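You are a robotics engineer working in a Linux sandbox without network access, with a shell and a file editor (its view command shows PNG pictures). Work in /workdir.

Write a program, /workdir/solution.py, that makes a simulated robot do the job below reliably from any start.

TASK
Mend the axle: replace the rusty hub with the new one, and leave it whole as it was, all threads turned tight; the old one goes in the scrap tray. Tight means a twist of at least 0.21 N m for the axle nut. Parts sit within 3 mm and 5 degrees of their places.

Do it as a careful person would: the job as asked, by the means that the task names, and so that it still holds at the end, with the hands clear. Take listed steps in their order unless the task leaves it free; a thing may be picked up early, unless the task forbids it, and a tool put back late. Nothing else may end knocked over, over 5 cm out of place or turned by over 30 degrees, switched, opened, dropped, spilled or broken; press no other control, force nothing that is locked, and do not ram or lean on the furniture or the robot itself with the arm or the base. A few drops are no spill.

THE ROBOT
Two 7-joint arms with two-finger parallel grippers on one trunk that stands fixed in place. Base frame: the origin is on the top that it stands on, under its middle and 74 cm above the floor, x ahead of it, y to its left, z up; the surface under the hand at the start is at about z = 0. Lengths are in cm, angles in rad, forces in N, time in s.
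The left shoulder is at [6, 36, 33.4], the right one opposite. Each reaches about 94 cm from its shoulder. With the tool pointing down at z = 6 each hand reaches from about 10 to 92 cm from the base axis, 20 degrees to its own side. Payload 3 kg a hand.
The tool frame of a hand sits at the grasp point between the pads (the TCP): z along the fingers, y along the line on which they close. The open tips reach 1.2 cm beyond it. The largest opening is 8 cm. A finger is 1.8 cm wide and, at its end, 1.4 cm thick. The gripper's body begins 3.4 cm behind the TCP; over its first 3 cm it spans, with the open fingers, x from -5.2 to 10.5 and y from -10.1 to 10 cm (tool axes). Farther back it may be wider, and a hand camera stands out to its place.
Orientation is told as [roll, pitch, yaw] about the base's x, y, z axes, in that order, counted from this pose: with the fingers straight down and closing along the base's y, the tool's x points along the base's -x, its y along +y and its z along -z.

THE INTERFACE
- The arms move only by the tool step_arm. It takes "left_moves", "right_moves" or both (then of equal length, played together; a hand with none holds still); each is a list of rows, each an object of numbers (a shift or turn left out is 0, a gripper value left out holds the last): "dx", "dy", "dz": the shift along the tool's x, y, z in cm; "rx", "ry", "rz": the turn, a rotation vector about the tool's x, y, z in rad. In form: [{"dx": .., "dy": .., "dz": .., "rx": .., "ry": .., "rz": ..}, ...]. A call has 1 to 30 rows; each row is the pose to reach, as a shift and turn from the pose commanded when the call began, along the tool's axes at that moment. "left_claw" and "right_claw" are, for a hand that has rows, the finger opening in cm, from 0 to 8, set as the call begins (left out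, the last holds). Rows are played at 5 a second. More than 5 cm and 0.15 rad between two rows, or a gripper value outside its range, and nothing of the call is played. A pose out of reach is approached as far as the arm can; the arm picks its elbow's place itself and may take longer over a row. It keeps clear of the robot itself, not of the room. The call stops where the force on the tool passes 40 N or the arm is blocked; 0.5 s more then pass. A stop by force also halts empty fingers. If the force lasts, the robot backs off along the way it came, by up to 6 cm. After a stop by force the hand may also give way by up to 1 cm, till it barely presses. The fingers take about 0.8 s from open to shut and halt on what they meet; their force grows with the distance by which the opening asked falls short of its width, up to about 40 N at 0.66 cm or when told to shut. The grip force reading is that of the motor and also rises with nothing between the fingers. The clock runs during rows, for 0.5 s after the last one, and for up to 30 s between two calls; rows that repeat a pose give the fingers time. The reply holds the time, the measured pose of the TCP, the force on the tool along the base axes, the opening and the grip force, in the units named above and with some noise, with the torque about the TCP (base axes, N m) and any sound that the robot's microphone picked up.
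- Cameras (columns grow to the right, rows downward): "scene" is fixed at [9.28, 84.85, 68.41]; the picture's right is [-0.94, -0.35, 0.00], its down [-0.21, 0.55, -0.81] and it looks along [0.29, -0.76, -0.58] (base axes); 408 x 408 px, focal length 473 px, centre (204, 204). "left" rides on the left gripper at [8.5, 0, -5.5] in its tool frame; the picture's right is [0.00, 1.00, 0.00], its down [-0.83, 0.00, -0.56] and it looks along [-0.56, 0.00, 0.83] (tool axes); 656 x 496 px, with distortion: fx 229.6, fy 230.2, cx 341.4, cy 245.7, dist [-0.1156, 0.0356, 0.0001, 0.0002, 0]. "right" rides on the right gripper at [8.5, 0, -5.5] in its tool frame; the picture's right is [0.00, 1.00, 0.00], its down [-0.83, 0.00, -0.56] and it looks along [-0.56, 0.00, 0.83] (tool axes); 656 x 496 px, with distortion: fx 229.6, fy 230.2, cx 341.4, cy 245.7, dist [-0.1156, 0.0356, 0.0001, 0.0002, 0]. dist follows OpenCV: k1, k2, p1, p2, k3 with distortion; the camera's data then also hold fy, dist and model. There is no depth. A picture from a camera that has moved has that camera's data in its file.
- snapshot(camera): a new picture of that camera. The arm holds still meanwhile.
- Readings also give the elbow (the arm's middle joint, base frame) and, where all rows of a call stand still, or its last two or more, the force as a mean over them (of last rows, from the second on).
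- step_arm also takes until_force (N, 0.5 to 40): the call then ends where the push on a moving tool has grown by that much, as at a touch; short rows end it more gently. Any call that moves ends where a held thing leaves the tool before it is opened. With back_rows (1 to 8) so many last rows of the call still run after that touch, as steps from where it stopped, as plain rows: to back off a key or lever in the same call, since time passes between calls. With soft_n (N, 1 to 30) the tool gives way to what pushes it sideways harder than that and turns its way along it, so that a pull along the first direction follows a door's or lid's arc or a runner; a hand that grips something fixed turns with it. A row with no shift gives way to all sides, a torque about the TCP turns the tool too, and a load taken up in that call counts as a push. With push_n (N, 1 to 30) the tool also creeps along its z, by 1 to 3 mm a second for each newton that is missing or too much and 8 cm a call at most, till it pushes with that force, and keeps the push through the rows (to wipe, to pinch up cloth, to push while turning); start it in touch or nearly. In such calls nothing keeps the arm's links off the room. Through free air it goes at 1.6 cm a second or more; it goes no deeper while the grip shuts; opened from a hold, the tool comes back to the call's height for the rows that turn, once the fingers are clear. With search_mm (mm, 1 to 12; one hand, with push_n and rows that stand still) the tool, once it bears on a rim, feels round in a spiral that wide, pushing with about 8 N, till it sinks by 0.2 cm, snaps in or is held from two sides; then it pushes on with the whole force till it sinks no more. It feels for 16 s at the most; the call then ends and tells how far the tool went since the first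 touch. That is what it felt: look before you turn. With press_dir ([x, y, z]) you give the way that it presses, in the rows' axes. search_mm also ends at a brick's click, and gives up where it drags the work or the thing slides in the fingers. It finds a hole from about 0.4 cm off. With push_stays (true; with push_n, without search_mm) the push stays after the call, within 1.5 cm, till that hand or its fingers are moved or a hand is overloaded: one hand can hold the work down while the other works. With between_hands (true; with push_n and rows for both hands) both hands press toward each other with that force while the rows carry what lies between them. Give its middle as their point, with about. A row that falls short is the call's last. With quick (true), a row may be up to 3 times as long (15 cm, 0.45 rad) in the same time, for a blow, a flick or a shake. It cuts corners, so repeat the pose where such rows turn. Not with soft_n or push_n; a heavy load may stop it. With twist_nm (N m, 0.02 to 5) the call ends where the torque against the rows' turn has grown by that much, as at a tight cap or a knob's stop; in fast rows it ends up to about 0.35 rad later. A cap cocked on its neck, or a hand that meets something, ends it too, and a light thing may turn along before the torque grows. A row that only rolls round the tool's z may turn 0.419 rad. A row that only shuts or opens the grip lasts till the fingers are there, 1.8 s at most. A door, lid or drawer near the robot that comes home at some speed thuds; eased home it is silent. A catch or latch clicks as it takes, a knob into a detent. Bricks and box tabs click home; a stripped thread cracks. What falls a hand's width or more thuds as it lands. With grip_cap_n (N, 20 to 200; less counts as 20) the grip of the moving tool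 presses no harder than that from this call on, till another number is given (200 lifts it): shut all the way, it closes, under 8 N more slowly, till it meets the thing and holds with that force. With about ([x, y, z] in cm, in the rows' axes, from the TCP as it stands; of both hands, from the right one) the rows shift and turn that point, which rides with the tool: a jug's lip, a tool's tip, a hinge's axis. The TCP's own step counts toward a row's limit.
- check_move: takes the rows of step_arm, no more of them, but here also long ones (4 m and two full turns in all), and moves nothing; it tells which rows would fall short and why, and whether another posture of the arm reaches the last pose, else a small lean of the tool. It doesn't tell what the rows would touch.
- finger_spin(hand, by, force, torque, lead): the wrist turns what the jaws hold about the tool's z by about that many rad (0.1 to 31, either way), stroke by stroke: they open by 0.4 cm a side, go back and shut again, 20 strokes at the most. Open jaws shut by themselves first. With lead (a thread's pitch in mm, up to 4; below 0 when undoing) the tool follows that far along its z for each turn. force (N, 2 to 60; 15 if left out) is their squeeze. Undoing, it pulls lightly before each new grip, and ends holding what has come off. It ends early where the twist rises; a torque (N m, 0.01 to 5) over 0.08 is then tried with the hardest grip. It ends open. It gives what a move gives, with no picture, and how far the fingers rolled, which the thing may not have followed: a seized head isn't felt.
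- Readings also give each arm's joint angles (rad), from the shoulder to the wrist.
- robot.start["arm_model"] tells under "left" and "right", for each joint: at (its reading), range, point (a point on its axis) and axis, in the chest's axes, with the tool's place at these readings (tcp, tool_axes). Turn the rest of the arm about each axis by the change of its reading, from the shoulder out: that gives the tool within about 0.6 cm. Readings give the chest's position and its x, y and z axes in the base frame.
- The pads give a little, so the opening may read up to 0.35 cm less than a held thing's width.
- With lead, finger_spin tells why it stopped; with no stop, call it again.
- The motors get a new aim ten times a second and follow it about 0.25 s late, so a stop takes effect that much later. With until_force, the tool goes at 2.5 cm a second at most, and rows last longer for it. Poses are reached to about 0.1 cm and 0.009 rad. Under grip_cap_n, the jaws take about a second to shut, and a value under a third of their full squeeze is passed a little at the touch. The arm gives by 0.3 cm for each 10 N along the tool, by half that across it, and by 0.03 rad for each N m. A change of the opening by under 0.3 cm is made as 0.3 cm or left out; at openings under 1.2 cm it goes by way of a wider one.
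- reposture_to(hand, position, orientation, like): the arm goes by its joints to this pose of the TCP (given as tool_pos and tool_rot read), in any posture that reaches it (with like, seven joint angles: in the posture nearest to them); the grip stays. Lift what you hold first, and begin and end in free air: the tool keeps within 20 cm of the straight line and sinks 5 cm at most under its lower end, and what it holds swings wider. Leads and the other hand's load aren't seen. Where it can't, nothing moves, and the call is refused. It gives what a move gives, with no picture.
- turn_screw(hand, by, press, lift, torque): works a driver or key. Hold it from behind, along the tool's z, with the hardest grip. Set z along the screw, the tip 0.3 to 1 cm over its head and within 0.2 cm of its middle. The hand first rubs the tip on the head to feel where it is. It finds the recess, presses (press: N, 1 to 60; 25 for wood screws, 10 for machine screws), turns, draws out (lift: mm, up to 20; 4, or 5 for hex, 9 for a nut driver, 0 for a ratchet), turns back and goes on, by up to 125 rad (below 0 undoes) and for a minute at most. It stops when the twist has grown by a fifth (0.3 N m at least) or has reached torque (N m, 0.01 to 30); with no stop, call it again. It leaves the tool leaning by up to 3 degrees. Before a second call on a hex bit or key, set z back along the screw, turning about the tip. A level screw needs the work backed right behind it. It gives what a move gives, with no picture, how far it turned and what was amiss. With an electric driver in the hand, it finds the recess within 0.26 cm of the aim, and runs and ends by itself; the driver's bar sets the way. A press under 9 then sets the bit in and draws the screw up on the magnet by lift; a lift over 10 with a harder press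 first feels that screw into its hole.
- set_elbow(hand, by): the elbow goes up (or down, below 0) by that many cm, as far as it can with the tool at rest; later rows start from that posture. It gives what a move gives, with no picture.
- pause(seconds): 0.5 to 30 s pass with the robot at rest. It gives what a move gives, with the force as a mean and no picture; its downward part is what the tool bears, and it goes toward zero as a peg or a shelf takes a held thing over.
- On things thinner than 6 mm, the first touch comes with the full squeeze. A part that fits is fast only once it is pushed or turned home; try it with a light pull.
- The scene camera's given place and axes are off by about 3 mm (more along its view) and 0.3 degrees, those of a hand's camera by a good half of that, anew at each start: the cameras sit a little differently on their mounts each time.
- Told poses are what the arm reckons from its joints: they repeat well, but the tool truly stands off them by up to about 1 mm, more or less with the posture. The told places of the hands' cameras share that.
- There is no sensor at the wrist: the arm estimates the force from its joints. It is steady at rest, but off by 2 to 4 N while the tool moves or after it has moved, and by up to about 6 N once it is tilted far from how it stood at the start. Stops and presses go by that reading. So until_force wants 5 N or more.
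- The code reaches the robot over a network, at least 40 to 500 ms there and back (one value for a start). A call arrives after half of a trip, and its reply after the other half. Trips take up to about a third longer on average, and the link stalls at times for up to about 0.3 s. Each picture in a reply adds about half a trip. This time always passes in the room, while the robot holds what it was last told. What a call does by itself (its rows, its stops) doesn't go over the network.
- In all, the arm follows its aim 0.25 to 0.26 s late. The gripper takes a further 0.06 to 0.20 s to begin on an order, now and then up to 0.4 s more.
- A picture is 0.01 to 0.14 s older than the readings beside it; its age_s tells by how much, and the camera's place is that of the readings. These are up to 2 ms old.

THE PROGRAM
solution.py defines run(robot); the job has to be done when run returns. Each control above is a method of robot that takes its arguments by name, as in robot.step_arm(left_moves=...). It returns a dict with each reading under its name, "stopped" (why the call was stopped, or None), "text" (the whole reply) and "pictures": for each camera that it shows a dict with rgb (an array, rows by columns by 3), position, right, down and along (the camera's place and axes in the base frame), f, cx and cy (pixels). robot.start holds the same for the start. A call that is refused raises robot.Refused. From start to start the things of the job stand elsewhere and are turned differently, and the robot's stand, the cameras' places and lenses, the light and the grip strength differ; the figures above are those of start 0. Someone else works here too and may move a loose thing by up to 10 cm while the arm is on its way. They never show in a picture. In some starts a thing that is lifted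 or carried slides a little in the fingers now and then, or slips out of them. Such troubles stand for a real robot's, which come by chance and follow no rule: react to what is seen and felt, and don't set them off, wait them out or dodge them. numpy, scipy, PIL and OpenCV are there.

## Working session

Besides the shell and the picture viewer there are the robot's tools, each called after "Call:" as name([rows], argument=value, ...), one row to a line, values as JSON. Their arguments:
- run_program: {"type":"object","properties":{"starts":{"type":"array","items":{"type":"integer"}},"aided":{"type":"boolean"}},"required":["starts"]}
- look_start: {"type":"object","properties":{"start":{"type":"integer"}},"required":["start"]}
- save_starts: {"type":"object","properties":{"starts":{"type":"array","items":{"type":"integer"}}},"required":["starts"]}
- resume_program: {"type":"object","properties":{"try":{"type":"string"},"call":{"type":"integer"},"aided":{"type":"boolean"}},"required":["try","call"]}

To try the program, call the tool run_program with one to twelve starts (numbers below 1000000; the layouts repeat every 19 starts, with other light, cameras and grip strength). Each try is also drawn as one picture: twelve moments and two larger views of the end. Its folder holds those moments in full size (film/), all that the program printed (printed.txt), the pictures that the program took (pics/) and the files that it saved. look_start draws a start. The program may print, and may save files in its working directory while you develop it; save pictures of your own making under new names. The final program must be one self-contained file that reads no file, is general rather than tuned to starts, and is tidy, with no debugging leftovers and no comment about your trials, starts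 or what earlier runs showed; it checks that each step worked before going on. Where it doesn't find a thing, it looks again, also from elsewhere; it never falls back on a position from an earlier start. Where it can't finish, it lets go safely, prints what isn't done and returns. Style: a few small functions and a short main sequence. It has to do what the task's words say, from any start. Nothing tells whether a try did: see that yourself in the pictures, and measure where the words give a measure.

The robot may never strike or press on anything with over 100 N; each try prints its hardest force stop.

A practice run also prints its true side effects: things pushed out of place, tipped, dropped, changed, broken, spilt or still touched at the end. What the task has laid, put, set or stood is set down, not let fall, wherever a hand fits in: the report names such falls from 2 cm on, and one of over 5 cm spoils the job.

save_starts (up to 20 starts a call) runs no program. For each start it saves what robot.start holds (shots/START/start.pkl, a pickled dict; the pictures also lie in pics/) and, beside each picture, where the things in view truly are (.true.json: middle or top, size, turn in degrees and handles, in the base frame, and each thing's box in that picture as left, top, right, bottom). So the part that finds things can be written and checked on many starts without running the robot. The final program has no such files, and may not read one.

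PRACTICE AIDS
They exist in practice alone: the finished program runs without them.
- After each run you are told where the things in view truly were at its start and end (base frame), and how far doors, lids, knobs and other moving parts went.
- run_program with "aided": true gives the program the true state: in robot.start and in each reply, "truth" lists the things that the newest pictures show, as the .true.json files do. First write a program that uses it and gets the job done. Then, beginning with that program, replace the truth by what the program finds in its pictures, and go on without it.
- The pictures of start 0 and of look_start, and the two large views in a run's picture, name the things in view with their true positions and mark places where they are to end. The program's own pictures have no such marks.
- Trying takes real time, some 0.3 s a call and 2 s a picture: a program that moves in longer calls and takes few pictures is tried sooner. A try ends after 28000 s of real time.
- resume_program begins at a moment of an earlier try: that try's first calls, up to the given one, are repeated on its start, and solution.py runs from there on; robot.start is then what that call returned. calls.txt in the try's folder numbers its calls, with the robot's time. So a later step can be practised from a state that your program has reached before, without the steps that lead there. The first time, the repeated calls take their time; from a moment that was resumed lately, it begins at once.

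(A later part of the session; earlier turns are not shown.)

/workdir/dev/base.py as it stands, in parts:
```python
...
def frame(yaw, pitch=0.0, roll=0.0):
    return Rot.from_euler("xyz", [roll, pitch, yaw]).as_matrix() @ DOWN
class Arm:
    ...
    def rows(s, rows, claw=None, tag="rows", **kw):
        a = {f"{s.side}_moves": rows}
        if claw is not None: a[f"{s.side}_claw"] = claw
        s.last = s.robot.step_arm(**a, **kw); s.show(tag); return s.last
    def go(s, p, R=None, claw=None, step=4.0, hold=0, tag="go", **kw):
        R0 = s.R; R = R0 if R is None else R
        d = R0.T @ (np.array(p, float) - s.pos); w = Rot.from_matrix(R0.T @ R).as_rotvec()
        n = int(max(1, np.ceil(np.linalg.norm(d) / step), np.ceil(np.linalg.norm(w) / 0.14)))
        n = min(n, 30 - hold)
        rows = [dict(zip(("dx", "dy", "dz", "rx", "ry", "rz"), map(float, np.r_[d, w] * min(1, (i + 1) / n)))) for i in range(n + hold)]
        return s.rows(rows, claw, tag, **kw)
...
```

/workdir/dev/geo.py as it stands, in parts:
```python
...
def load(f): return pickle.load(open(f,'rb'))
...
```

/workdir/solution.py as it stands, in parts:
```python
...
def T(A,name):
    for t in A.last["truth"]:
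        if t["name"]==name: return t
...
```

Call:
run_program(starts=[7,26,19,21,23,25,33,35], aided=true)

```text
start 7: the program ran to its end; ended at 250 s after 154 calls; force stops 0; side effects: none; picture: runs/014_start7/film.png
truly, at the start (base frame, cm): new hub middle [29.5, 34.3, 2.6], turned 39.0 degrees; dust cap middle [30.0, 9.0, 13.7], turned -90.0 degrees; rusty hub middle [30.0, 9.0, 8.8], turned -90.0 degrees; scrap tray top [35.9, -15.4, 0.4], turned -102.0 degrees; wheel hub leaflet middle [55.4, 32.7, 13.3], turned -94.0 degrees; rust loosener can middle [63.0, -34.0, 11.0], turned -110.0 degrees; scrap tray middle [35.9, -15.4, 1.8], turned -102.0 degrees; brake cleaner can middle [64.0, -43.0, 9.8], turned -78.0 degrees
truly, at the end (base frame, cm): new hub middle [29.5, 34.7, 2.6], turned 31.0 degrees; thrust spacer middle [30.0, 9.0, 11.9], turned -90.0 degrees; dust cap middle [29.9, 8.2, 14.4], turned -82.0 degrees; rusty hub middle [30.0, 9.0, 8.8], turned -90.0 degrees; scrap tray top [35.9, -15.4, 0.4], turned -102.0 degrees; wheel hub leaflet middle [55.4, 32.7, 13.3], turned -94.0 degrees; washer fluid pitcher middle [2.0, 55.0, 7.5], turned -85.0 degrees
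EV dust cap [30.  9. 23.] 85.2 [29.94  9.04 23.03] 1.57 0.1 ['stopped in row 2 (left hand): the held thing left the tool; the commanded pose is now the measured one'] ([29.9, 8.2, 14.4], 24)
LOST dust cap [30.  9.  0.] ([29.9, 8.2, 14.4], 24)
TIPPED {'name': 'dust cap', 'centre': [29.9, 8.2, 14.4], 'size': [4.7, 4.7, 4.4], 'yaw': -82.0, 'tilt': 24, 'foot_top_z': [11.3, 17.5]}
SLID new hub [ 0.16  0.15 -3.14  0.2 ] [ 0.11  0.08 -3.47  0.  ] t 121.3 new hub [29.5 34.3  7.7] [29.49 34.22  7.77] 5.0 []

start 26: the program ran to its end; ended at 312 s after 189 calls; force stops 0; side effects: none; picture: runs/014_start26/film.png
truly, at the start (base frame, cm): new hub middle [29.5, 34.3, 2.6], turned 39.0 degrees; dust cap middle [30.0, 9.0, 13.7], turned -90.0 degrees; rusty hub middle [30.0, 9.0, 8.8], turned -90.0 degrees; scrap tray top [35.9, -15.4, 0.4], turned -102.0 degrees; wheel hub leaflet middle [55.4, 32.7, 13.3], turned -94.0 degrees; rust loosener can middle [63.0, -34.0, 11.0], turned -110.0 degrees
truly, at the end (base frame, cm): new hub middle [30.0, 34.7, 2.6], turned 38.0 degrees; dust cap middle [30.0, 9.0, 13.8], turned -91.0 degrees; rusty hub middle [30.0, 9.0, 8.8], turned -90.0 degrees; scrap tray top [35.9, -15.4, 0.4], turned -102.0 degrees; wheel hub leaflet middle [55.4, 32.7, 13.3], turned -94.0 degrees; washer fluid pitcher middle [2.0, 55.0, 7.5], turned -85.0 degrees

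start 19: the program ran to its end; ended at 172 s after 145 calls; force stops 0; side effects: none; picture: runs/014_start19/film.png
truly, at the start (base frame, cm): new hub middle [38.3, 37.5, 2.6], turned 101.0 degrees; dust cap middle [35.0, 14.0, 13.7], turned -90.0 degrees; rusty hub middle [35.0, 14.0, 8.8], turned -90.0 degrees; scrap tray top [26.4, -10.0, 0.4], turned -105.0 degrees; wheel hub leaflet middle [62.7, 27.0, 13.3], turned -88.0 degrees
truly, at the end (base frame, cm): new hub middle [32.4, 36.8, 2.6], turned 101.0 degrees; thrust spacer middle [35.0, 14.0, 11.9], turned -90.0 degrees; axle nut middle [35.0, 14.0, 13.0], turned -90.0 degrees; dust cap middle [31.1, 1.8, 2.2], turned -150.0 degrees; rusty hub middle [35.0, 14.0, 8.8], turned -90.0 degrees; scrap tray top [26.4, -10.0, 0.4], turned -105.0 degrees; wheel hub leaflet middle [62.7, 27.0, 13.3], turned -88.0 degrees; rust loosener can middle [68.0, -29.0, 11.0], turned -110.0 degrees; brake cleaner can middle [69.0, -38.0, 9.8], turned -78.0 degrees; oil bottle middle [68.0, -59.0, 11.2], turned -82.0 degrees
] ([32.4, 36.8, 2.6], 0)
EV go 136.2 [32.4  36.73 17.93] 6.49 0.1 ["left hand out of reach, approached as far as the arm can: row 2 (row 2: the arm would meet the robot's body; short by 1.9 cm and 0.0 rad)"] None
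EV go 137.2 [32.45 36.73 17.93] 6.49 0.0 ["left hand out of reach, approached as far as the arm can: row 1 (row 1: the arm would meet the robot's body; short by 2.9 cm and 0.0 rad)"] None
EV go 138.1 [32.44 36.73 17.93] 6.49 0.0 ["left hand out of reach, approached as far as the arm can: row 1 (row 1: the arm would meet the robot's body; short by 0.9 cm and 0.0 rad)"] None
EV pull 140.6 [32.44 36.72 17.83] 0.0 27.5 ["left hand out of reach, approached as far as the arm can: row 2 (row 2: the arm would meet the robot's body; short by 0.7 cm and 0.0 rad)"] ([32.4, 36.8, 2.6], 0)
LOST new hub [32.4 36.8  0. ] ([32.4, 36.8, 2.6], 0)
EV go 148.8 [32.41 36.86 17.85] 6.51 0.0 ["left hand out of reach, approached as far as the arm can: row 2 (row 2: the arm would meet the robot's body; short by 1.7 cm and 0.0 rad)"] None
EV go 149.8 [32.41 36.85 17.74] 6.51 0.0 ["left hand out of reach, approached as far as the arm can: row 1 (row 1: the arm would meet the robot's body; short by 2.8 cm and 0.0 rad)"] None
EV go 150.7 [32.42 36.85 17.75] 6.51 0.1 ["left hand out of reach, approached as far as the arm can: row 1 (row 1: the arm would meet the robot's body; short by 0.9 cm and 0.0 rad)"] None
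EV pull 153.0 [32.42 36.85 17.74] 0.0 28.0 ["left hand out of reach, approached as far as the arm can: row 1 (row 1: the arm would meet the robot's body; short by 0.4 cm and 0.0 rad)"] ([32.4, 36.8, 2.6], 0)
LOST new hub [32.4 36.8  0. ] ([32.4, 36.8, 2.6], 0)
EV go 161.3 [32.42 36.81 17.97] 6.51 0.1 ["left hand out of reach, approached as far as the arm can: row 2 (row 2: the arm would meet the robot's body; short by 1.9 cm and 0.0 rad)"] None
EV go 162.4 [32.42 36.82 17.94] 6.51 0.1 ["left hand out of reach, approached as far as the arm can: row 1 (row 1: the arm would meet the robot's body; short by 2.9 cm and 0.0 rad)"] None
EV go 163.2 [32.42 36.82 17.94] 6.51 0.1 ["left hand out of reach, approached as far as the arm can: row 1 (row 1: the arm would meet the robot's body; short by 0.9 cm and 0.0 rad)"] None
EV pull 165.6 [32.42 36.82 17.93] 0.0 28.0 ["left hand out of reach, approached as far as the arm can: row 1 (row 1: the arm would meet the robot's body; short by 0.3 cm and 0.0 rad)"] ([32.4, 36.8, 2.6], 0)
LOST new hub [32.4 36.8  0. ] ([32.4, 36.8, 2.6], 0)

start 21: the program ran to its end; ended at 285 s after 191 calls; force stops 0; side effects: none; picture: runs/014_start21/film.png
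truly, at the start (base frame, cm): new hub middle [39.6, 33.0, 2.6], turned -24.0 degrees; dust cap middle [35.0, 9.0, 13.7], turned -90.0 degrees; rusty hub middle [35.0, 9.0, 8.8], turned -90.0 degrees; scrap tray top [42.3, -19.9, 0.4], turned -56.0 degrees; rust loosener can middle [68.0, -34.0, 11.0], turned -110.0 degrees; wheel hub leaflet middle [62.2, 38.3, 13.3], turned -91.0 degrees; scrap tray middle [42.3, -19.9, 1.8], turned -56.0 degrees; brake cleaner can middle [69.0, -43.0, 9.8], turned -78.0 degrees
truly, at the end (base frame, cm): new hub middle [40.1, 38.9, 2.6], turned -15.0 degrees; dust cap middle [35.0, 9.0, 13.8], turned -92.0 degrees; rusty hub middle [35.0, 9.0, 8.8], turned -90.0 degrees; scrap tray top [42.3, -19.9, 0.4], turned -56.0 degrees; wheel hub leaflet middle [62.2, 38.3, 13.3], turned -91.0 degrees; rust loosener can middle [68.0, -34.0, 11.0], turned -110.0 degrees; brake cleaner can middle [69.0, -43.0, 9.8], turned -78.0 degrees
SLID new hub [ 0.02 -0.04 -3.11  0.  ] [ 0.01  0.01 -3.33  0.  ] t 195.1 pull [39.79 32.99  6.73] 5.03 []
MOVED new hub [39.8 33.   2.6] [39.9 38.7  2.6] t 235.4 go [39.75 33.01  9.17]

start 23: the program ran to its end; ended at 197 s after 153 calls; force stops 4, the hardest at 72 N; side effects: none; picture: runs/014_start23/film.png
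truly, at the start (base frame, cm): new hub middle [38.5, 22.7, 2.6], turned 46.0 degrees; dust cap middle [35.0, 4.0, 13.7], turned -90.0 degrees; rusty hub middle [35.0, 4.0, 8.8], turned -90.0 degrees; scrap tray top [31.2, -23.7, 0.4], turned -57.0 degrees; rust loosener can middle [68.0, -39.0, 11.0], turned -110.0 degrees; wheel hub leaflet middle [59.4, 27.6, 13.3], turned -88.0 degrees; brake cleaner can middle [69.0, -48.0, 9.8], turned -78.0 degrees; oil bottle middle [68.0, -69.0, 11.2], turned -82.0 degrees
truly, at the end (base frame, cm): new hub middle [35.9, 20.4, 2.6], turned -44.0 degrees; dust cap middle [35.0, 4.0, 13.7], turned -97.0 degrees; rusty hub middle [35.0, 4.0, 8.8], turned -94.0 degrees; scrap tray top [31.2, -23.7, 0.4], turned -57.0 degrees; scrap tray middle [31.2, -23.7, 1.8], turned -57.0 degrees; wheel hub leaflet middle [59.4, 27.6, 13.3], turned -88.0 degrees; rust loosener can middle [68.0, -39.0, 11.0], turned -110.0 degrees; brake cleaner can middle [69.0, -48.0, 9.8], turned -78.0 degrees
EV dust cap [35.  4. 23.] 57.8 [34.96  3.98 23.02] 3.46 0.2 ['stopped in row 2 (left hand): the held thing left the tool; the commanded pose is now the measured one'] ([35.0, 4.0, 13.8], 0)
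LOST dust cap [35.  4.  0.] ([35.0, 4.0, 13.8], 0)
EV new hub [38.5 22.7 23. ] 140.9 [38.51 22.68 22.17] 0.0 4.6 ['stopped in row 5 (left hand): the held thing left the tool; the commanded pose is now the measured one'] ([38.3, 17.7, 2.6], 0)
LOST new hub [38.5 22.7  0. ] ([38.3, 17.7, 2.6], 0)
LOST new hub [38.3 17.7  0. ] ([38.3, 17.7, 2.6], 0)
EV new hub [35.  4. 24.] 190.7 [35.02  3.87 23.97] 2.45 0.1 ['heard: snap', 'stopped in row 5 (left hand): the held thing left the tool; the commanded pose is now the measured one'] ([36.0, 19.9, 3.4], 172)
LOST new hub [38.2 17.8  0. ] ([35.9, 20.4, 2.6], 180)
TIPPED {'name': 'new hub', 'centre': [35.9, 20.4, 2.6], 'size': [12.2, 12.2, 5.2], 'yaw': -44.0, 'tilt': 180, 'foot_top_z': [0.0, 5.2]}

start 25: the program ran to its end; ended at 270 s after 191 calls; force stops 0; side effects: none; picture: runs/014_start25/film.png
truly, at the start (base frame, cm): new hub middle [35.5, 29.2, 2.6], turned -89.0 degrees; dust cap middle [30.0, 9.0, 13.7], turned -90.0 degrees; rusty hub middle [30.0, 9.0, 8.8], turned -90.0 degrees; scrap tray top [25.2, -15.8, 0.4], turned -60.0 degrees; wheel hub leaflet middle [57.4, 33.7, 13.3], turned -96.0 degrees; rust loosener can middle [63.0, -34.0, 11.0], turned -110.0 degrees
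truly, at the end (base frame, cm): new hub middle [30.9, 26.1, 2.6], turned -88.0 degrees; dust cap middle [30.0, 9.0, 13.8], turned -91.0 degrees; rusty hub middle [30.0, 9.0, 8.8], turned -90.0 degrees; scrap tray top [25.2, -15.8, 0.4], turned -60.0 degrees; wheel hub leaflet middle [57.4, 33.7, 13.3], turned -96.0 degrees; rust loosener can middle [63.0, -34.0, 11.0], turned -110.0 degrees; brake cleaner can middle [64.0, -43.0, 9.8], turned -78.0 degrees; oil bottle middle [63.0, -64.0, 11.2], turned -82.0 degrees
MOVED new hub [35.7 29.1  2.6] [31.3 26.5  2.6] t 203.9 go [35.65 29.11  9.26]
MOVED new hub [31.3 26.5  2.6] [30.8 26.2  2.6] t 204.8 go [35.66 29.09  9.15]
SLID new hub [ 0.09 -0.06 -2.97  0.2 ] [-0.01 -0.02 -3.03  0.  ] t 221.2 new hub [30.8 26.2  7.7] [30.81 26.12  7.83] 5.18 []

start 33: the program ran to its end; ended at 295 s after 186 calls; force stops 1, the hardest at 40 N; side effects: none; picture: runs/014_start33/film.png
truly, at the start (base frame, cm): new hub middle [38.1, 27.4, 2.6], turned 88.0 degrees; dust cap middle [35.0, 9.0, 13.7], turned -90.0 degrees; rusty hub middle [35.0, 9.0, 8.8], turned -90.0 degrees; scrap tray top [31.8, -19.7, 0.4], turned -77.0 degrees; wheel hub leaflet middle [57.1, 28.6, 13.3], turned -91.0 degrees; rust loosener can middle [68.0, -34.0, 11.0], turned -110.0 degrees; scrap tray middle [31.8, -19.7, 1.8], turned -77.0 degrees; brake cleaner can middle [69.0, -43.0, 9.8], turned -78.0 degrees
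truly, at the end (base frame, cm): new hub middle [40.7, 32.3, 2.6], turned 75.0 degrees; dust cap middle [35.0, 9.0, 13.7], turned -91.0 degrees; rusty hub middle [35.0, 9.0, 8.8], turned -90.0 degrees; scrap tray top [31.8, -19.7, 0.4], turned -77.0 degrees; wheel hub leaflet middle [57.1, 28.6, 13.3], turned -91.0 degrees; rust loosener can middle [68.0, -34.0, 11.0], turned -110.0 degrees; brake cleaner can middle [69.0, -43.0, 9.8], turned -78.0 degrees
SLID new hub [ 0.1   0.03 -3.11  0.  ] [ 0.07  0.   -3.5   0.  ] t 162.5 new hub [38.1 27.4 23. ] [38.03 27.5  23.  ] 5.15 []
EV new hub [38.1 27.4 23. ] 208.2 [38.02 27.43 22.7 ] 2.17 0.1 ['heard: thud', 'stopped in row 5 (left hand): the held thing left the tool; the commanded pose is now the measured one'] ([40.6, 32.0, 2.6], 1)
LOST new hub [38.3 27.4  0. ] ([40.6, 32.0, 2.6], 0)
SLID new hub [-0.04 -0.07 -3.13  0.  ] [ 0.11  0.06 -3.15  0.2 ] t 227.2 new hub [38.1 27.4 23. ] [38.29 27.44 22.95] 5.14 []
SLID new hub [ 0.06  0.06 -3.21  0.2 ] [-0.01 -0.01 -3.14  0.  ] t 233.3 new hub [40.6 32.   7.7] [40.61 32.01  7.84] 5.14 []
SLID new hub [-0.03  0.03 -3.16  0.  ] [-0.08  0.   -3.61  0.  ] t 284.1 new hub [35.  9. 24.] [34.98  9.2  24.01] 5.02 []
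SLID new hub [-0.04  0.03 -3.52  0.  ] [-0.4   0.24 -4.26  0.  ] t 290.5 go [41.1  32.06  6.86] 0.0 ['stopped in row 8 (left hand): the held thing left the tool; the commanded pose is now the measured one']
EV go 290.5 [41.1  32.06  6.86] 0.0 24.9 ['stopped in row 8 (left hand): the held thing left the tool; the commanded pose is now the measured one'] ([40.7, 32.3, 2.6], 0)

start 35: the program ran to its end; ended at 225 s after 166 calls; force stops 0; side effects: wh cap on the floor; picture: runs/014_start35/film.png
truly, at the start (base frame, cm): new hub middle [34.7, 38.3, 2.6], turned -39.0 degrees; dust cap middle [35.0, 9.0, 13.7], turned -90.0 degrees; rusty hub middle [35.0, 9.0, 8.8], turned -90.0 degrees; scrap tray top [40.1, -18.9, 0.4], turned -91.0 degrees; wheel hub leaflet middle [60.8, 41.8, 13.3], turned -98.0 degrees; rust loosener can middle [68.0, -34.0, 11.0], turned -110.0 degrees; scrap tray middle [40.1, -18.9, 1.8], turned -91.0 degrees
truly, at the end (base frame, cm): new hub middle [40.2, 45.9, 2.6], turned -40.0 degrees; thrust spacer middle [35.0, 9.0, 11.9], turned -90.0 degrees; axle nut middle [35.0, 9.0, 13.0], turned -90.0 degrees; dust cap middle [187.6, 46.9, -71.6], turned -173.0 degrees; rusty hub middle [35.0, 9.0, 8.8], turned -90.0 degrees; scrap tray top [40.1, -18.9, 0.4], turned -91.0 degrees; wheel hub leaflet middle [60.8, 41.8, 13.3], turned -98.0 degrees; washer fluid pitcher middle [7.0, 55.0, 7.5], turned -85.0 degrees
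m can: row 1 (row 1: the arm is stretched; short by 3.3 cm and 0.0 rad)'] None
EV go 200.8 [35.99 38.84 20.29] 6.53 0.1 ['right hand out of reach, approached as far as the arm can: row 1 (row 1: the arm is stretched; short by 3.3 cm and 0.0 rad)'] None
EV go 201.9 [36.03 38.91 20.02] 6.53 0.1 ['right hand out of reach, approached as far as the arm can: row 1 (row 1: the arm is stretched; short by 0.7 cm and 0.0 rad)'] None
SLID new hub [  4.14   7.   -17.44   0.  ] [  4.08   6.96 -16.91   0.  ] t 204.5 pull [36.12 38.94 19.51] 0.0 ['right hand out of reach, approached as far as the arm can: row 2 (row 2: the arm is stretched; short by 0.6 cm and 0.0 rad)']
EV pull 204.5 [36.12 38.94 19.51] 0.0 32.4 ['right hand out of reach, approached as far as the arm can: row 2 (row 2: the arm is stretched; short by 0.6 cm and 0.0 rad)'] ([40.2, 45.9, 2.6], 0)
LOST new hub [40.2 45.9  0. ] ([40.2, 45.9, 2.6], 0)
EV go 209.8 [36.09 38.84 20.78] 6.51 0.1 ['right hand out of reach, approached as far as the arm can: row 1 (row 1: the arm would meet the other arm; short by 2.2 cm and 0.0 rad)'] ([40.2, 45.9, 2.6], 0)
EV go 212.2 [36.07 38.85 20.8 ] 6.51 0.0 ['right hand out of reach, approached as far as the arm can: row 1 (row 1: the arm is stretched; short by 2.8 cm and 0.0 rad)'] None
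EV go 213.2 [36.05 38.87 20.68] 6.51 0.1 ['right hand out of reach, approached as far as the arm can: row 1 (row 1: the arm is stretched; short by 3.4 cm and 0.0 rad)'] None
EV go 214.5 [36.05 38.86 20.55] 6.51 0.1 ['right hand out of reach, approached as far as the arm can: row 1 (row 1: the arm is stretched; short by 3.4 cm and 0.0 rad)'] None
EV go 215.5 [36.15 38.91 20.4 ] 6.51 0.0 ['right hand out of reach, approached as far as the arm can: row 1 (row 1: the arm is stretched; short by 0.8 cm and 0.0 rad)'] None
SLID new hub [  4.05   7.   -17.77   0.  ] [  4.03   7.   -17.2    0.  ] t 218.4 pull [36.17 38.9  19.8 ] 0.0 ['right hand out of reach, approached as far as the arm can: row 2 (row 2: the arm is stretched; short by 0.7 cm and 0.0 rad)']
EV pull 218.4 [36.17 38.9  19.8 ] 0.0 34.7 ['right hand out of reach, approached as far as the arm can: row 2 (row 2: the arm is stretched; short by 0.7 cm and 0.0 rad)'] ([40.2, 45.9, 2.6], 0)
LOST new hub [40.2 45.9  0. ] ([40.2, 45.9, 2.6], 0)
EV go 223.8 [36.19 38.78 21.04] 6.5 0.1 ['right hand out of reach, approached as far as the arm can: row 1 (row 1: the arm would meet the other arm; short by 2.0 cm and 0.0 rad)'] ([40.2, 45.9, 2.6], 0)
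```

```bash
cd /workdir; for s in 19 35; do echo == $s; grep -v "out of reach" runs/014_start$s/printed.txt | cut -c1-230 | head -8; done; sed -n 1,200p runs/014_start23/calls.txt | awk '$2>130 && $2<145'
```

```text
== 19
EV dust cap [43. -1. 23.] 82.1 [43.02 -1.05 22.98] 1.15 0.0 ['heard: thud', 'stopped in row 5 (left hand): the held thing left the tool; the commanded pose is now the measured one'] ([27.2, 2.6, 3.2], 72)
LOST dust cap [35. 14.  0.] ([31.1, 1.8, 2.2], 180)
TIPPED {'name': 'dust cap', 'centre': [31.1, 1.8, 2.2], 'size': [4.7, 4.7, 4.4], 'yaw': -150.0, 'tilt': 180, 'foot_top_z': [0.0, 4.5]}
MOVED new hub [38.3 37.5  2.6] [35.4 37.1  2.6] t 94.7 go [38.22 37.41  9.14]
MOVED new hub [35.4 37.1  2.6] [32.4 36.8  2.6] t 95.7 go [38.3  37.54  9.21]
LOST new hub [32.4 36.8  0. ] ([32.4, 36.8, 2.6], 0)
LOST new hub [32.4 36.8  0. ] ([32.4, 36.8, 2.6], 0)
LOST new hub [32.4 36.8  0. ] ([32.4, 36.8, 2.6], 0)
== 35
EV dust cap [35.  9. 23.] 118.0 [37.55  4.23 22.98] 0.0 0.1 ['heard: thud', 'stopped in row 4 (left hand): the held thing left the tool; the commanded pose is now the measured one'] ([47.1, -4.2, 2.7], 107)
LOST dust cap [35.  9.  0.] ([82.6, 34.1, -71.4], 100)
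TIPPED {'name': 'dust cap', 'centre': [154.3, 42.6, -71.6], 'size': [4.7, 4.7, 4.4], 'yaw': 7.0, 'tilt': 90, 'foot_top_z': [-74.0, -69.3]}
MOVED dust cap [182.3  46.2 -71.6] [187.6  46.9 -71.6] t 131.7 go [35.01  8.86 36.06]
MOVED new hub [34.7 38.3  2.6] [38.3 43.3  2.6] t 139.5 go [34.57 38.27  9.1 ]
MOVED new hub [38.3 43.3  2.6] [40.2 45.9  2.6] t 140.9 go [34.74 38.38  9.24]
LOST new hub [40.2 45.9  0. ] ([40.2, 45.9, 2.6], 0)
LOST new hub [40.2 45.9  0. ] ([40.2, 45.9, 2.6], 0)
98 130.1 s step_arm
99 130.2 s snapshot
100 131.1 s step_arm
101 132.4 s step_arm
102 133.9 s step_arm
103 134.0 s snapshot
104 134.9 s step_arm
105 136.6 s step_arm
106 138.1 s step_arm
107 139.3 s step_arm
108 140.9 s step_arm
109 143.5 s pause
110 144.9 s step_arm
```

```bash
cd /workdir
cat > dev/e11.py <<'EOF'
Arm.show=lambda s,t:None
def chk(robot, A, poses):
    R0=A.R; rows=[]
    for p,R in poses:
        rows.append(dict(zip(("dx", "dy", "dz", "rx", "ry", "rz"), map(float, np.r_[R0.T@(np.array(p)-A.pos), Rot.from_matrix(R0.T@R).as_rotvec()]))))
    r=robot.check_move(**{A.side+"_moves":rows})
    return r["text"].split("\n")[-1] if "every row is in reach" not in r["text"] else "ok"
def run(robot):
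    L = Arm(robot, "left"); Rr=Arm(robot,"right")
    Rr.go([40,-45,45],frame(0)); L.last=Rr.last; L.go([35,14,30],frame(0))
    out={}
    P=[(x,y) for x in (11,17,23,29,35) for y in (12,20,28,36,44) if np.hypot(x-6,y-36)>15]
    for A,base in ((L,(6,36)),(Rr,(6,-36))):
        for x,y in P:
            a=np.arctan2(y-base[1],x-base[0])
            for tilt,dys in ((0,(0,-1,-2,1,2,-3)),(.55,(0,-1,1) if A is L else (-2,2,-4))):
                for dy in dys:
                    yaw=a+dy*np.pi/4; R=frame(yaw,tilt)
                    out[A.side,x,y,tilt,dy]=chk(robot,A,[(A.pos,frame(yaw/2,tilt)),(A.pos,R),([x,y,16],R),([x,y,10],R),([x,y,5],R)])
        if A is L:
            L.go([40,40,45],frame(0)); L.go([20,70,50],frame(0.8)); Rr.last=L.last; Rr.go([35,14,30],frame(0.8)); robot.snapshot(camera="scene"); print(L.pos,Rr.pos)
    pickle.dump(out,open("reach.pkl","wb"))
EOF
cat dev/base.py dev/e11.py > solution.py
```

```text
(no output)
```

Call:
run_program(starts=[0], aided=true)

```text
start 0: the program ran to its end; ended at 168 s after 348 calls; force stops 0; side effects: none; picture: runs/015_start0/film.png
truly, at the start (base frame, cm): new hub middle [38.3, 37.5, 2.6], turned 101.0 degrees; dust cap middle [35.0, 14.0, 13.7], turned -90.0 degrees; rusty hub middle [35.0, 14.0, 8.8], turned -90.0 degrees; scrap tray top [26.4, -10.0, 0.4], turned -105.0 degrees; wheel hub leaflet middle [62.7, 27.0, 13.3], turned -88.0 degrees
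truly, at the end (base frame, cm): new hub middle [38.3, 37.5, 2.6], turned 101.0 degrees; dust cap middle [35.0, 14.0, 13.7], turned -90.0 degrees; rusty hub middle [35.0, 14.0, 8.8], turned -90.0 degrees; scrap tray top [26.4, -10.0, 0.4], turned -105.0 degrees; wheel hub leaflet middle [62.7, 27.0, 13.3], turned -88.0 degrees; scrap tray middle [26.4, -10.0, 1.8], turned -105.0 degrees
[19.94 70.11 49.89] [34.91 13.92 30.05]
```

```bash
cd /workdir; python3 - <<'EOF'
import pickle,re,numpy as np
o=pickle.load(open('runs/015_start0/reach.pkl','rb'))
def code(t):
    if t=='ok': return '  ok '
    m=re.search(r'row (\d)',t); w='B' if "robot's body" in t else 'O' if 'other arm' in t else 'S' if 'stretched' in t else 'J' if 'joint' in t else '?'
    return f" {m.group(1) if m else '-'}{w}{'*' if 'another posture of the arm reaches' in t else ' '} "
for side,b in (('left',(6,36)),('right',(6,-36))):
    P=sorted({k[1:3] for k in o if k[0]==side},key=lambda p:np.hypot(p[0]-b[0],p[1]-b[1]))
    C=sorted({k[3:] for k in o if k[0]==side})
    print(side,' '*10,' '.join(f'{t}/{d}'.rjust(5)[-6:] for t,d in C))
    for p in P: print(str(p).ljust(9),f'{np.hypot(p[0]-b[0],p[1]-b[1]):5.1f}',' '.join(code(o[(side,*p,*c)]) for c in C))
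print({re.sub(r'[\d.]+','#',t)[-150:] for t in o.values() if '?' in code(t)})
EOF
```

```text
left             0/-3  0/-2  0/-1   0/0   0/1   0/2 .55/-1 0.55/0 0.55/1
(11, 20)   16.8  2B    3J    3J*   3J    3J    3J     ok    ok    ok 
(23, 36)   17.0  3J*   3J    3J*   3J    3J*   3J    3B*    ok    ok 
(23, 28)   18.8  3J*   3J    3J*   3J    3J*   3J     ok    ok    ok 
(23, 44)   18.8  3B*   3B    3B*   3B    3B*   3B     ok    ok    ok 
(17, 20)   19.4  2B*   3J    3J*   3J    3J*   3J     ok    ok    ok 
(29, 36)   23.0  3B*   3B*   3B*   3B*   3B*   3B*    ok    ok    ok 
(23, 20)   23.3  3J*   3J*   3J*   3J*   3J*   3J*    ok    ok    ok 
(29, 44)   24.4  3B*   3B*   3B*   3B*   3B*   3B*    ok    ok    ok 
(29, 28)   24.4  3J*   3J*   3J*   3J*   3J*   3J*    ok    ok    ok 
(11, 12)   24.5  2B*   3J*   3J*   3J*   3J*   3J*    ok    ok    ok 
(17, 12)   26.4  2B*    ok    ok    ok    ok    ok    ok    ok    ok 
(29, 20)   28.0  5J*    ok    ok    ok    ok    ok    ok    ok    ok 
(35, 36)   29.0  5J*   5J*    ok    ok    ok    ok    ok    ok    ok 
(23, 12)   29.4  2B*    ok    ok    ok    ok    ok    ok    ok    ok 
(35, 44)   30.1   ok    ok    ok    ok    ok    ok    ok    ok    ok 
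(35, 28)   30.1   ok    ok    ok    ok    ok    ok    ok    ok    ok 
(35, 20)   33.1   ok    ok    ok    ok    ok    ok    ok    ok    ok 
(29, 12)   33.2  2B*    ok    ok    ok    ok    ok    ok    ok    ok 
(35, 12)   37.6   ok    ok    ok    ok    ok    ok    ok    ok    ok 
right             0/-3  0/-2  0/-1   0/0   0/1   0/2 .55/-4 .55/-2 0.55/2
(11, 12)   48.3  4B*    ok    ok    ok    ok    ok   3B*    ok   4B  
(17, 12)   49.2   ok    ok    ok    ok    ok    ok   5B*    ok    ok 
(23, 12)   50.9   ok    ok    ok    ok    ok    ok   5B*    ok    ok 
(29, 12)   53.2   ok    ok    ok    ok    ok    ok   2J*    ok    ok 
(35, 12)   56.1   ok    ok    ok    ok    ok    ok   2J*    ok    ok 
(11, 20)   56.2  3O    3O    3O    3O    3O    3O    3B*   4B    3O  
(17, 20)   57.1  3O    3O*   3O    4O*   4O*   4O*   4B*    ok   3O  
(23, 20)   58.5  3O*    ok    ok    ok    ok    ok   3B*    ok   3O  
(29, 20)   60.5   ok    ok    ok    ok    ok    ok    ok    ok   3O* 
(35, 20)   63.1   ok    ok    ok    ok    ok    ok   2J*    ok    ok 
(23, 28)   66.2  3O*   4B     ok   4B     ok    ok   3B     ok   3O  
(29, 28)   68.0  3O*    ok    ok    ok    ok    ok   3B*    ok   3O  
(35, 28)   70.3   ok    ok    ok    ok    ok    ok   3J*    ok   3O* 
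(23, 36)   74.0  3O    3O    3O    3O    3O    3O    3B     ok   3O  
(29, 36)   75.6  3O*    ok    ok    ok    ok    ok   3B*    ok   3O  
(35, 36)   77.6  3O*    ok    ok    ok    ok    ok   3B*    ok   3O* 
(23, 44)   81.8  3O    3O    3O    3O    3O    3O    3B    3S    3O  
(29, 44)   83.2  3O    3O    3O    3O    3O    3O    3B*   3S    3O  
(35, 44)   85.1  3O    3S    3S    3S    3S    3S    3J*   3S    3O  
set()
```

```bash
cd /workdir
cat > dev/e12.py <<'EOF'
LOG=[]
class A2:
    def __init__(s,robot,side):
        s.robot,s.side=robot,side; r=robot.start; s.last=r
        s.p=np.array(r[side+"_tool_pos"]); q=r[side+"_tool_rot"]; s.R=frame(q[2],q[1],q[0])
    def go(s,p,R,claw=None,hold=1,step=4):
        d=s.R.T@(np.array(p,float)-s.p); w=Rot.from_matrix(s.R.T@R).as_rotvec()
        n=int(max(1,np.ceil(np.linalg.norm(d)/step),np.ceil(np.linalg.norm(w)/.14)))
        rows=[dict(zip(("dx","dy","dz","rx","ry","rz"),map(float,np.r_[d,w]*min(1,(i+1)/n)))) for i in range(n+hold)]
        a={s.side+"_moves":rows}
        if claw is not None: a[s.side+"_claw"]=claw
        r=s.last=s.robot.step_arm(**a); s.p,s.R=np.array(p,float),R
        q=r[s.side+"_tool_rot"]; e=Rot.from_matrix(frame(q[2],q[1],q[0])@R.T).as_rotvec()
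        ex=[l for l in r["text"].split("\n") if "out of reach" in l or "stopped" in l]
        LOG.append(f"{s.side} {np.round(p,1)} err {np.round(np.array(r[s.side+'_tool_pos'])-s.p,2)} {e.round(3)} q {r[s.side+'_joint angles']} {ex}")
        if ex: print(LOG[-1]); s.p=np.array(r[s.side+"_tool_pos"]); s.R=frame(q[2],q[1],q[0])
    def snap(s,name):
        r=s.robot.snapshot(camera=s.side); DATA[name]=dict(pic=r["pictures"][s.side],truth=r["truth"],tcp=s.last[s.side+"_tool_pos"],rot=s.last[s.side+"_tool_rot"])
DATA={}
def run(robot):
    L=A2(robot,"left"); Rr=A2(robot,"right")
    T={t["name"]:t for t in robot.start["truth"]}
    c=np.array(T["rusty hub"]["centre"])*[1,1,0]; h=np.array(T["new hub"]["centre"])*[1,1,0]
    Rr.go([32,-60,48],frame(-.7))
    for i,(p,y) in enumerate([((48,45,36),.2),((50,20,36),-.3),((42,-8,36),-.8),((26,5,36),-1.),((30,30,36),-.2)]):
        L.go(p,frame(y,.6)); L.snap(f"s{i}")
    a=np.arctan2(c[1]-36,c[0]-6)
    L.go(c+[0,0,30],frame(a,.5))
    for i,(dy,lean,z) in enumerate([(0,.55,22),(1.2,0,21),(0,0,21),(-1.0,0,21),(-2.0,0,21)]):
        L.go(c+[0,0,z],frame(a+dy,lean)); L.snap(f"c{i}")
    L.go(c+[0,0,24],frame(a,.55)); a=np.arctan2(h[1]-36,h[0]-6)
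    y=a if np.hypot(h[0]-6,h[1]-36)<28 else a-.8
    L.go(h+[0,0,24],frame(y,.55)); L.go(h+[0,0,12],frame(y,.55)); L.snap("h0")
    pickle.dump(DATA,open("data.pkl","wb")); open("log.txt","w").write("\n".join(LOG))
EOF
cat dev/base.py dev/e12.py > solution.py
```

```text
(no output)
```

Call:
run_program(starts=[37], aided=true)

```text
start 37: the program ran to its end; ended at 37 s after 26 calls; force stops 0; side effects: none; picture: runs/016_start37/film.png
truly, at the start (base frame, cm): new hub middle [11.1, 19.0, 2.6], turned -7.0 degrees; dust cap middle [30.0, 4.0, 13.7], turned -90.0 degrees; rusty hub middle [30.0, 4.0, 8.8], turned -90.0 degrees; scrap tray top [38.4, -17.6, 0.4], turned -87.0 degrees; wheel hub leaflet middle [52.6, 18.5, 13.3], turned -76.0 degrees; rust loosener can middle [63.0, -39.0, 11.0], turned -110.0 degrees; scrap tray middle [38.4, -17.6, 1.8], turned -87.0 degrees
truly, at the end (base frame, cm): new hub middle [11.1, 19.0, 2.6], turned -7.0 degrees; dust cap middle [30.0, 4.0, 13.7], turned -90.0 degrees; rusty hub middle [30.0, 4.0, 8.8], turned -90.0 degrees; scrap tray top [38.4, -17.6, 0.4], turned -87.0 degrees; wheel hub leaflet middle [52.6, 18.5, 13.3], turned -76.0 degrees
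```

```bash
cd /workdir; cut -c1-200 runs/016_start37/log.txt; python3 - <<'EOF'
import pickle,cv2,numpy as np
D=pickle.load(open('runs/016_start37/data.pkl','rb'))
ims=[cv2.resize(d['pic']['rgb'][:420,:,::-1],None,fx=.66,fy=.66,interpolation=cv2.INTER_AREA) for d in D.values()]
ims.append(ims[0]*0)
cv2.imwrite('/tmp/m.png',np.vstack([np.hstack(ims[i:i+4]) for i in (0,4,8)]))
EOF
```

```text
right [ 32 -60  48] err [-0.04 -0.05 -0.01] [ 0.004 -0.003  0.002] q [-0.127, -0.73, -0.433, 2.285, -0.279, 1.539, 0.25] []
left [48 45 36] err [-0.07  0.07  0.  ] [-0.003  0.003  0.004] q [-0.044, 0.016, -0.169, 1.943, 0.0, 1.787, -0.01] []
left [50 20 36] err [-0.06 -0.01  0.03] [ 0.002 -0.     0.004] q [0.234, 0.133, 0.11, 1.794, 0.014, 1.817, 0.052] []
left [42 -8 36] err [-0.04  0.   -0.02] [0.001 0.001 0.002] q [0.602, 0.504, 0.363, 1.292, -0.077, 1.969, 0.173] []
left [26  5 36] err [-0.05  0.   -0.02] [-0.002 -0.002 -0.003] q [0.559, -0.187, 0.417, 2.155, 0.042, 1.756, -0.063] []
left [30 30 36] err [-0.04  0.02  0.04] [-0.    -0.     0.001] q [0.201, -0.553, 0.024, 2.503, 0.024, 1.792, 0.016] []
left [30.  4. 30.] err [-0.02  0.01 -0.02] [ 0.003 -0.004 -0.002] q [0.52, -0.103, 0.4, 2.222, 0.026, 1.515, -0.028] []
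left [30.  4. 22.] err [0.   0.02 0.01] [-0.001 -0.003 -0.001] q [0.522, 0.049, 0.408, 2.281, -0.017, 1.365, 0.016] []
left [30.  4. 21.] err [-0.03  0.05 -0.02] [-0.001  0.002  0.001] q [0.466, -0.272, 0.482, 2.693, 0.197, 0.702, 1.056] []
left [30.  4. 21.] err [ 0.    0.03 -0.05] [ 0.001  0.003 -0.001] q [0.625, -0.253, 0.316, 2.693, 0.122, 0.696, -0.093] []
left [30.  4. 21.] err [ 0.01  0.03 -0.02] [ 0.004  0.001 -0.001] q [0.749, -0.246, 0.187, 2.693, 0.068, 0.695, -1.051] []
left [30.  4. 21.] err [ 0.    0.02 -0.04] [ 0.003 -0.003  0.   ] q [0.869, -0.244, 0.061, 2.697, 0.017, 0.689, -2.012] []
left [30.  4. 24.] err [ 0.05 -0.02 -0.01] [ 0.001 -0.001  0.004] q [0.681, 0.017, 0.246, 2.26, -0.002, 1.415, 0.007] []
left [11.1 19.  24. ] err [ 0.   -0.02 -0.02] [ 0.001 -0.001  0.   ] q [0.995, -0.745, 0.307, 2.929, 0.147, 1.494, -0.168] []
left [11.1 19.  12. ] err [-0.1   0.03 -0.04] [0.003 0.001 0.003] q [0.681, -0.393, 0.728, 3.032, 0.316, 1.005, -0.232] []
```

View /tmp/m.png

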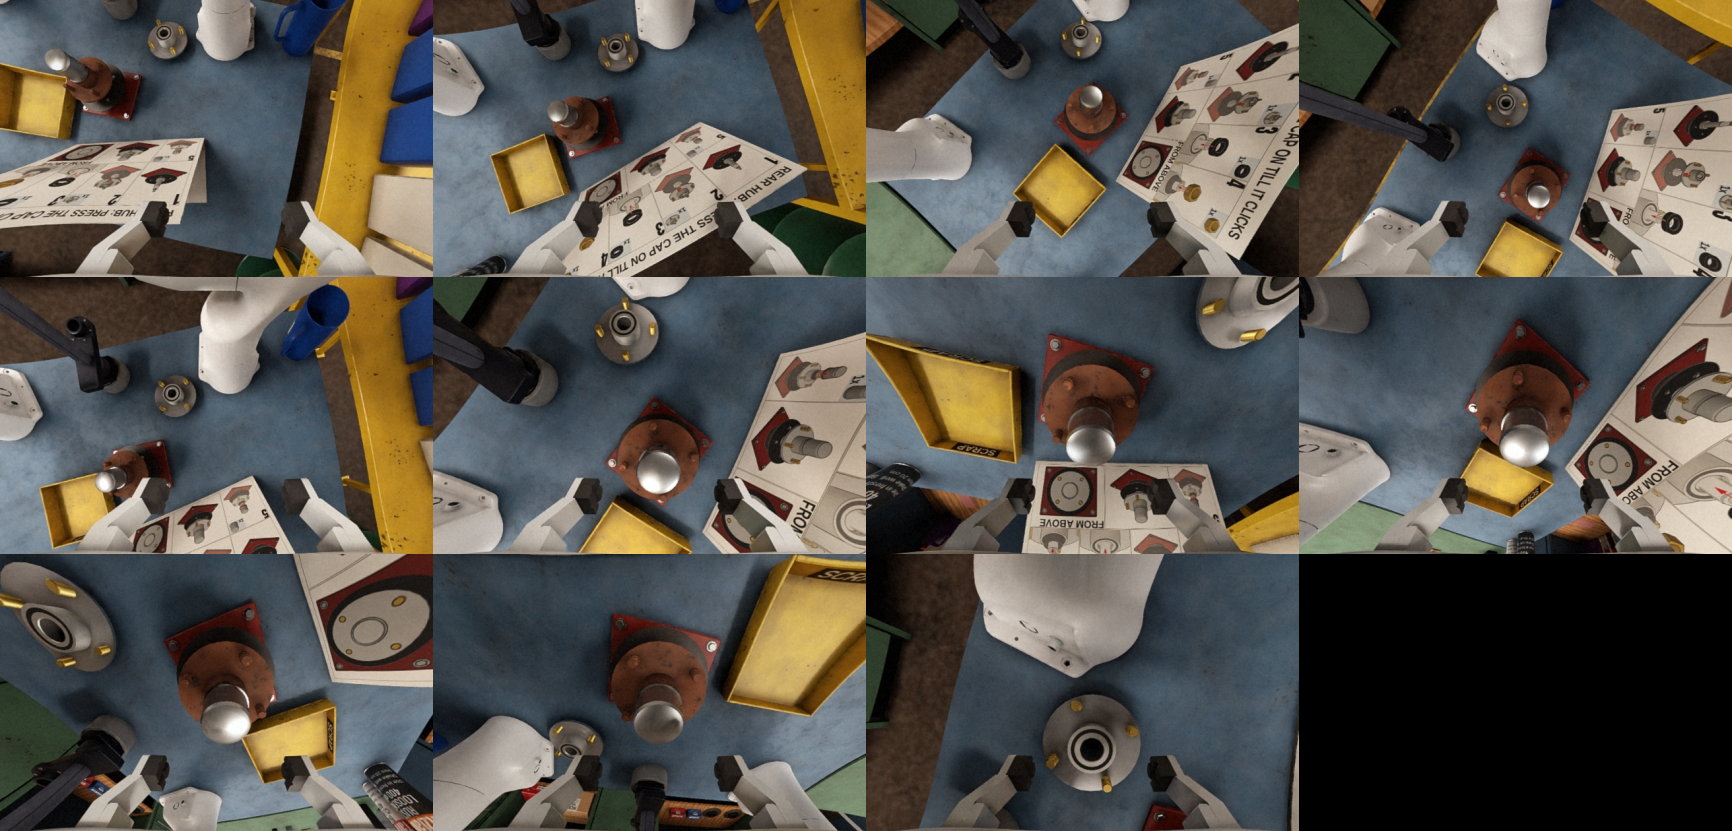

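```bash
cd /workdir; ls runs | tail -3; head -c 300 solution.py; tail -3 solution.py
```

```text
014_start7
015_start0
016_start37
import numpy as np, pickle, cv2
from scipy.spatial.transform import Rotation as Rot
WATCH = ("nut", "spacer", "cap", "hub")
DOWN = np.diag([-1.0, 1.0, -1.0])
def frame(yaw, pitch=0.0, roll=0.0):
    return Rot.from_euler("xyz", [roll, pitch, yaw]).as_matrix() @ DOWN
class Arm:
    def __init__(s, ro    y=a if np.hypot(h[0]-6,h[1]-36)<28 else a-.8
    L.go(h+[0,0,24],frame(y,.55)); L.go(h+[0,0,12],frame(y,.55)); L.snap("h0")
    pickle.dump(DATA,open("data.pkl","wb")); open("log.txt","w").write("\n".join(LOG))
```

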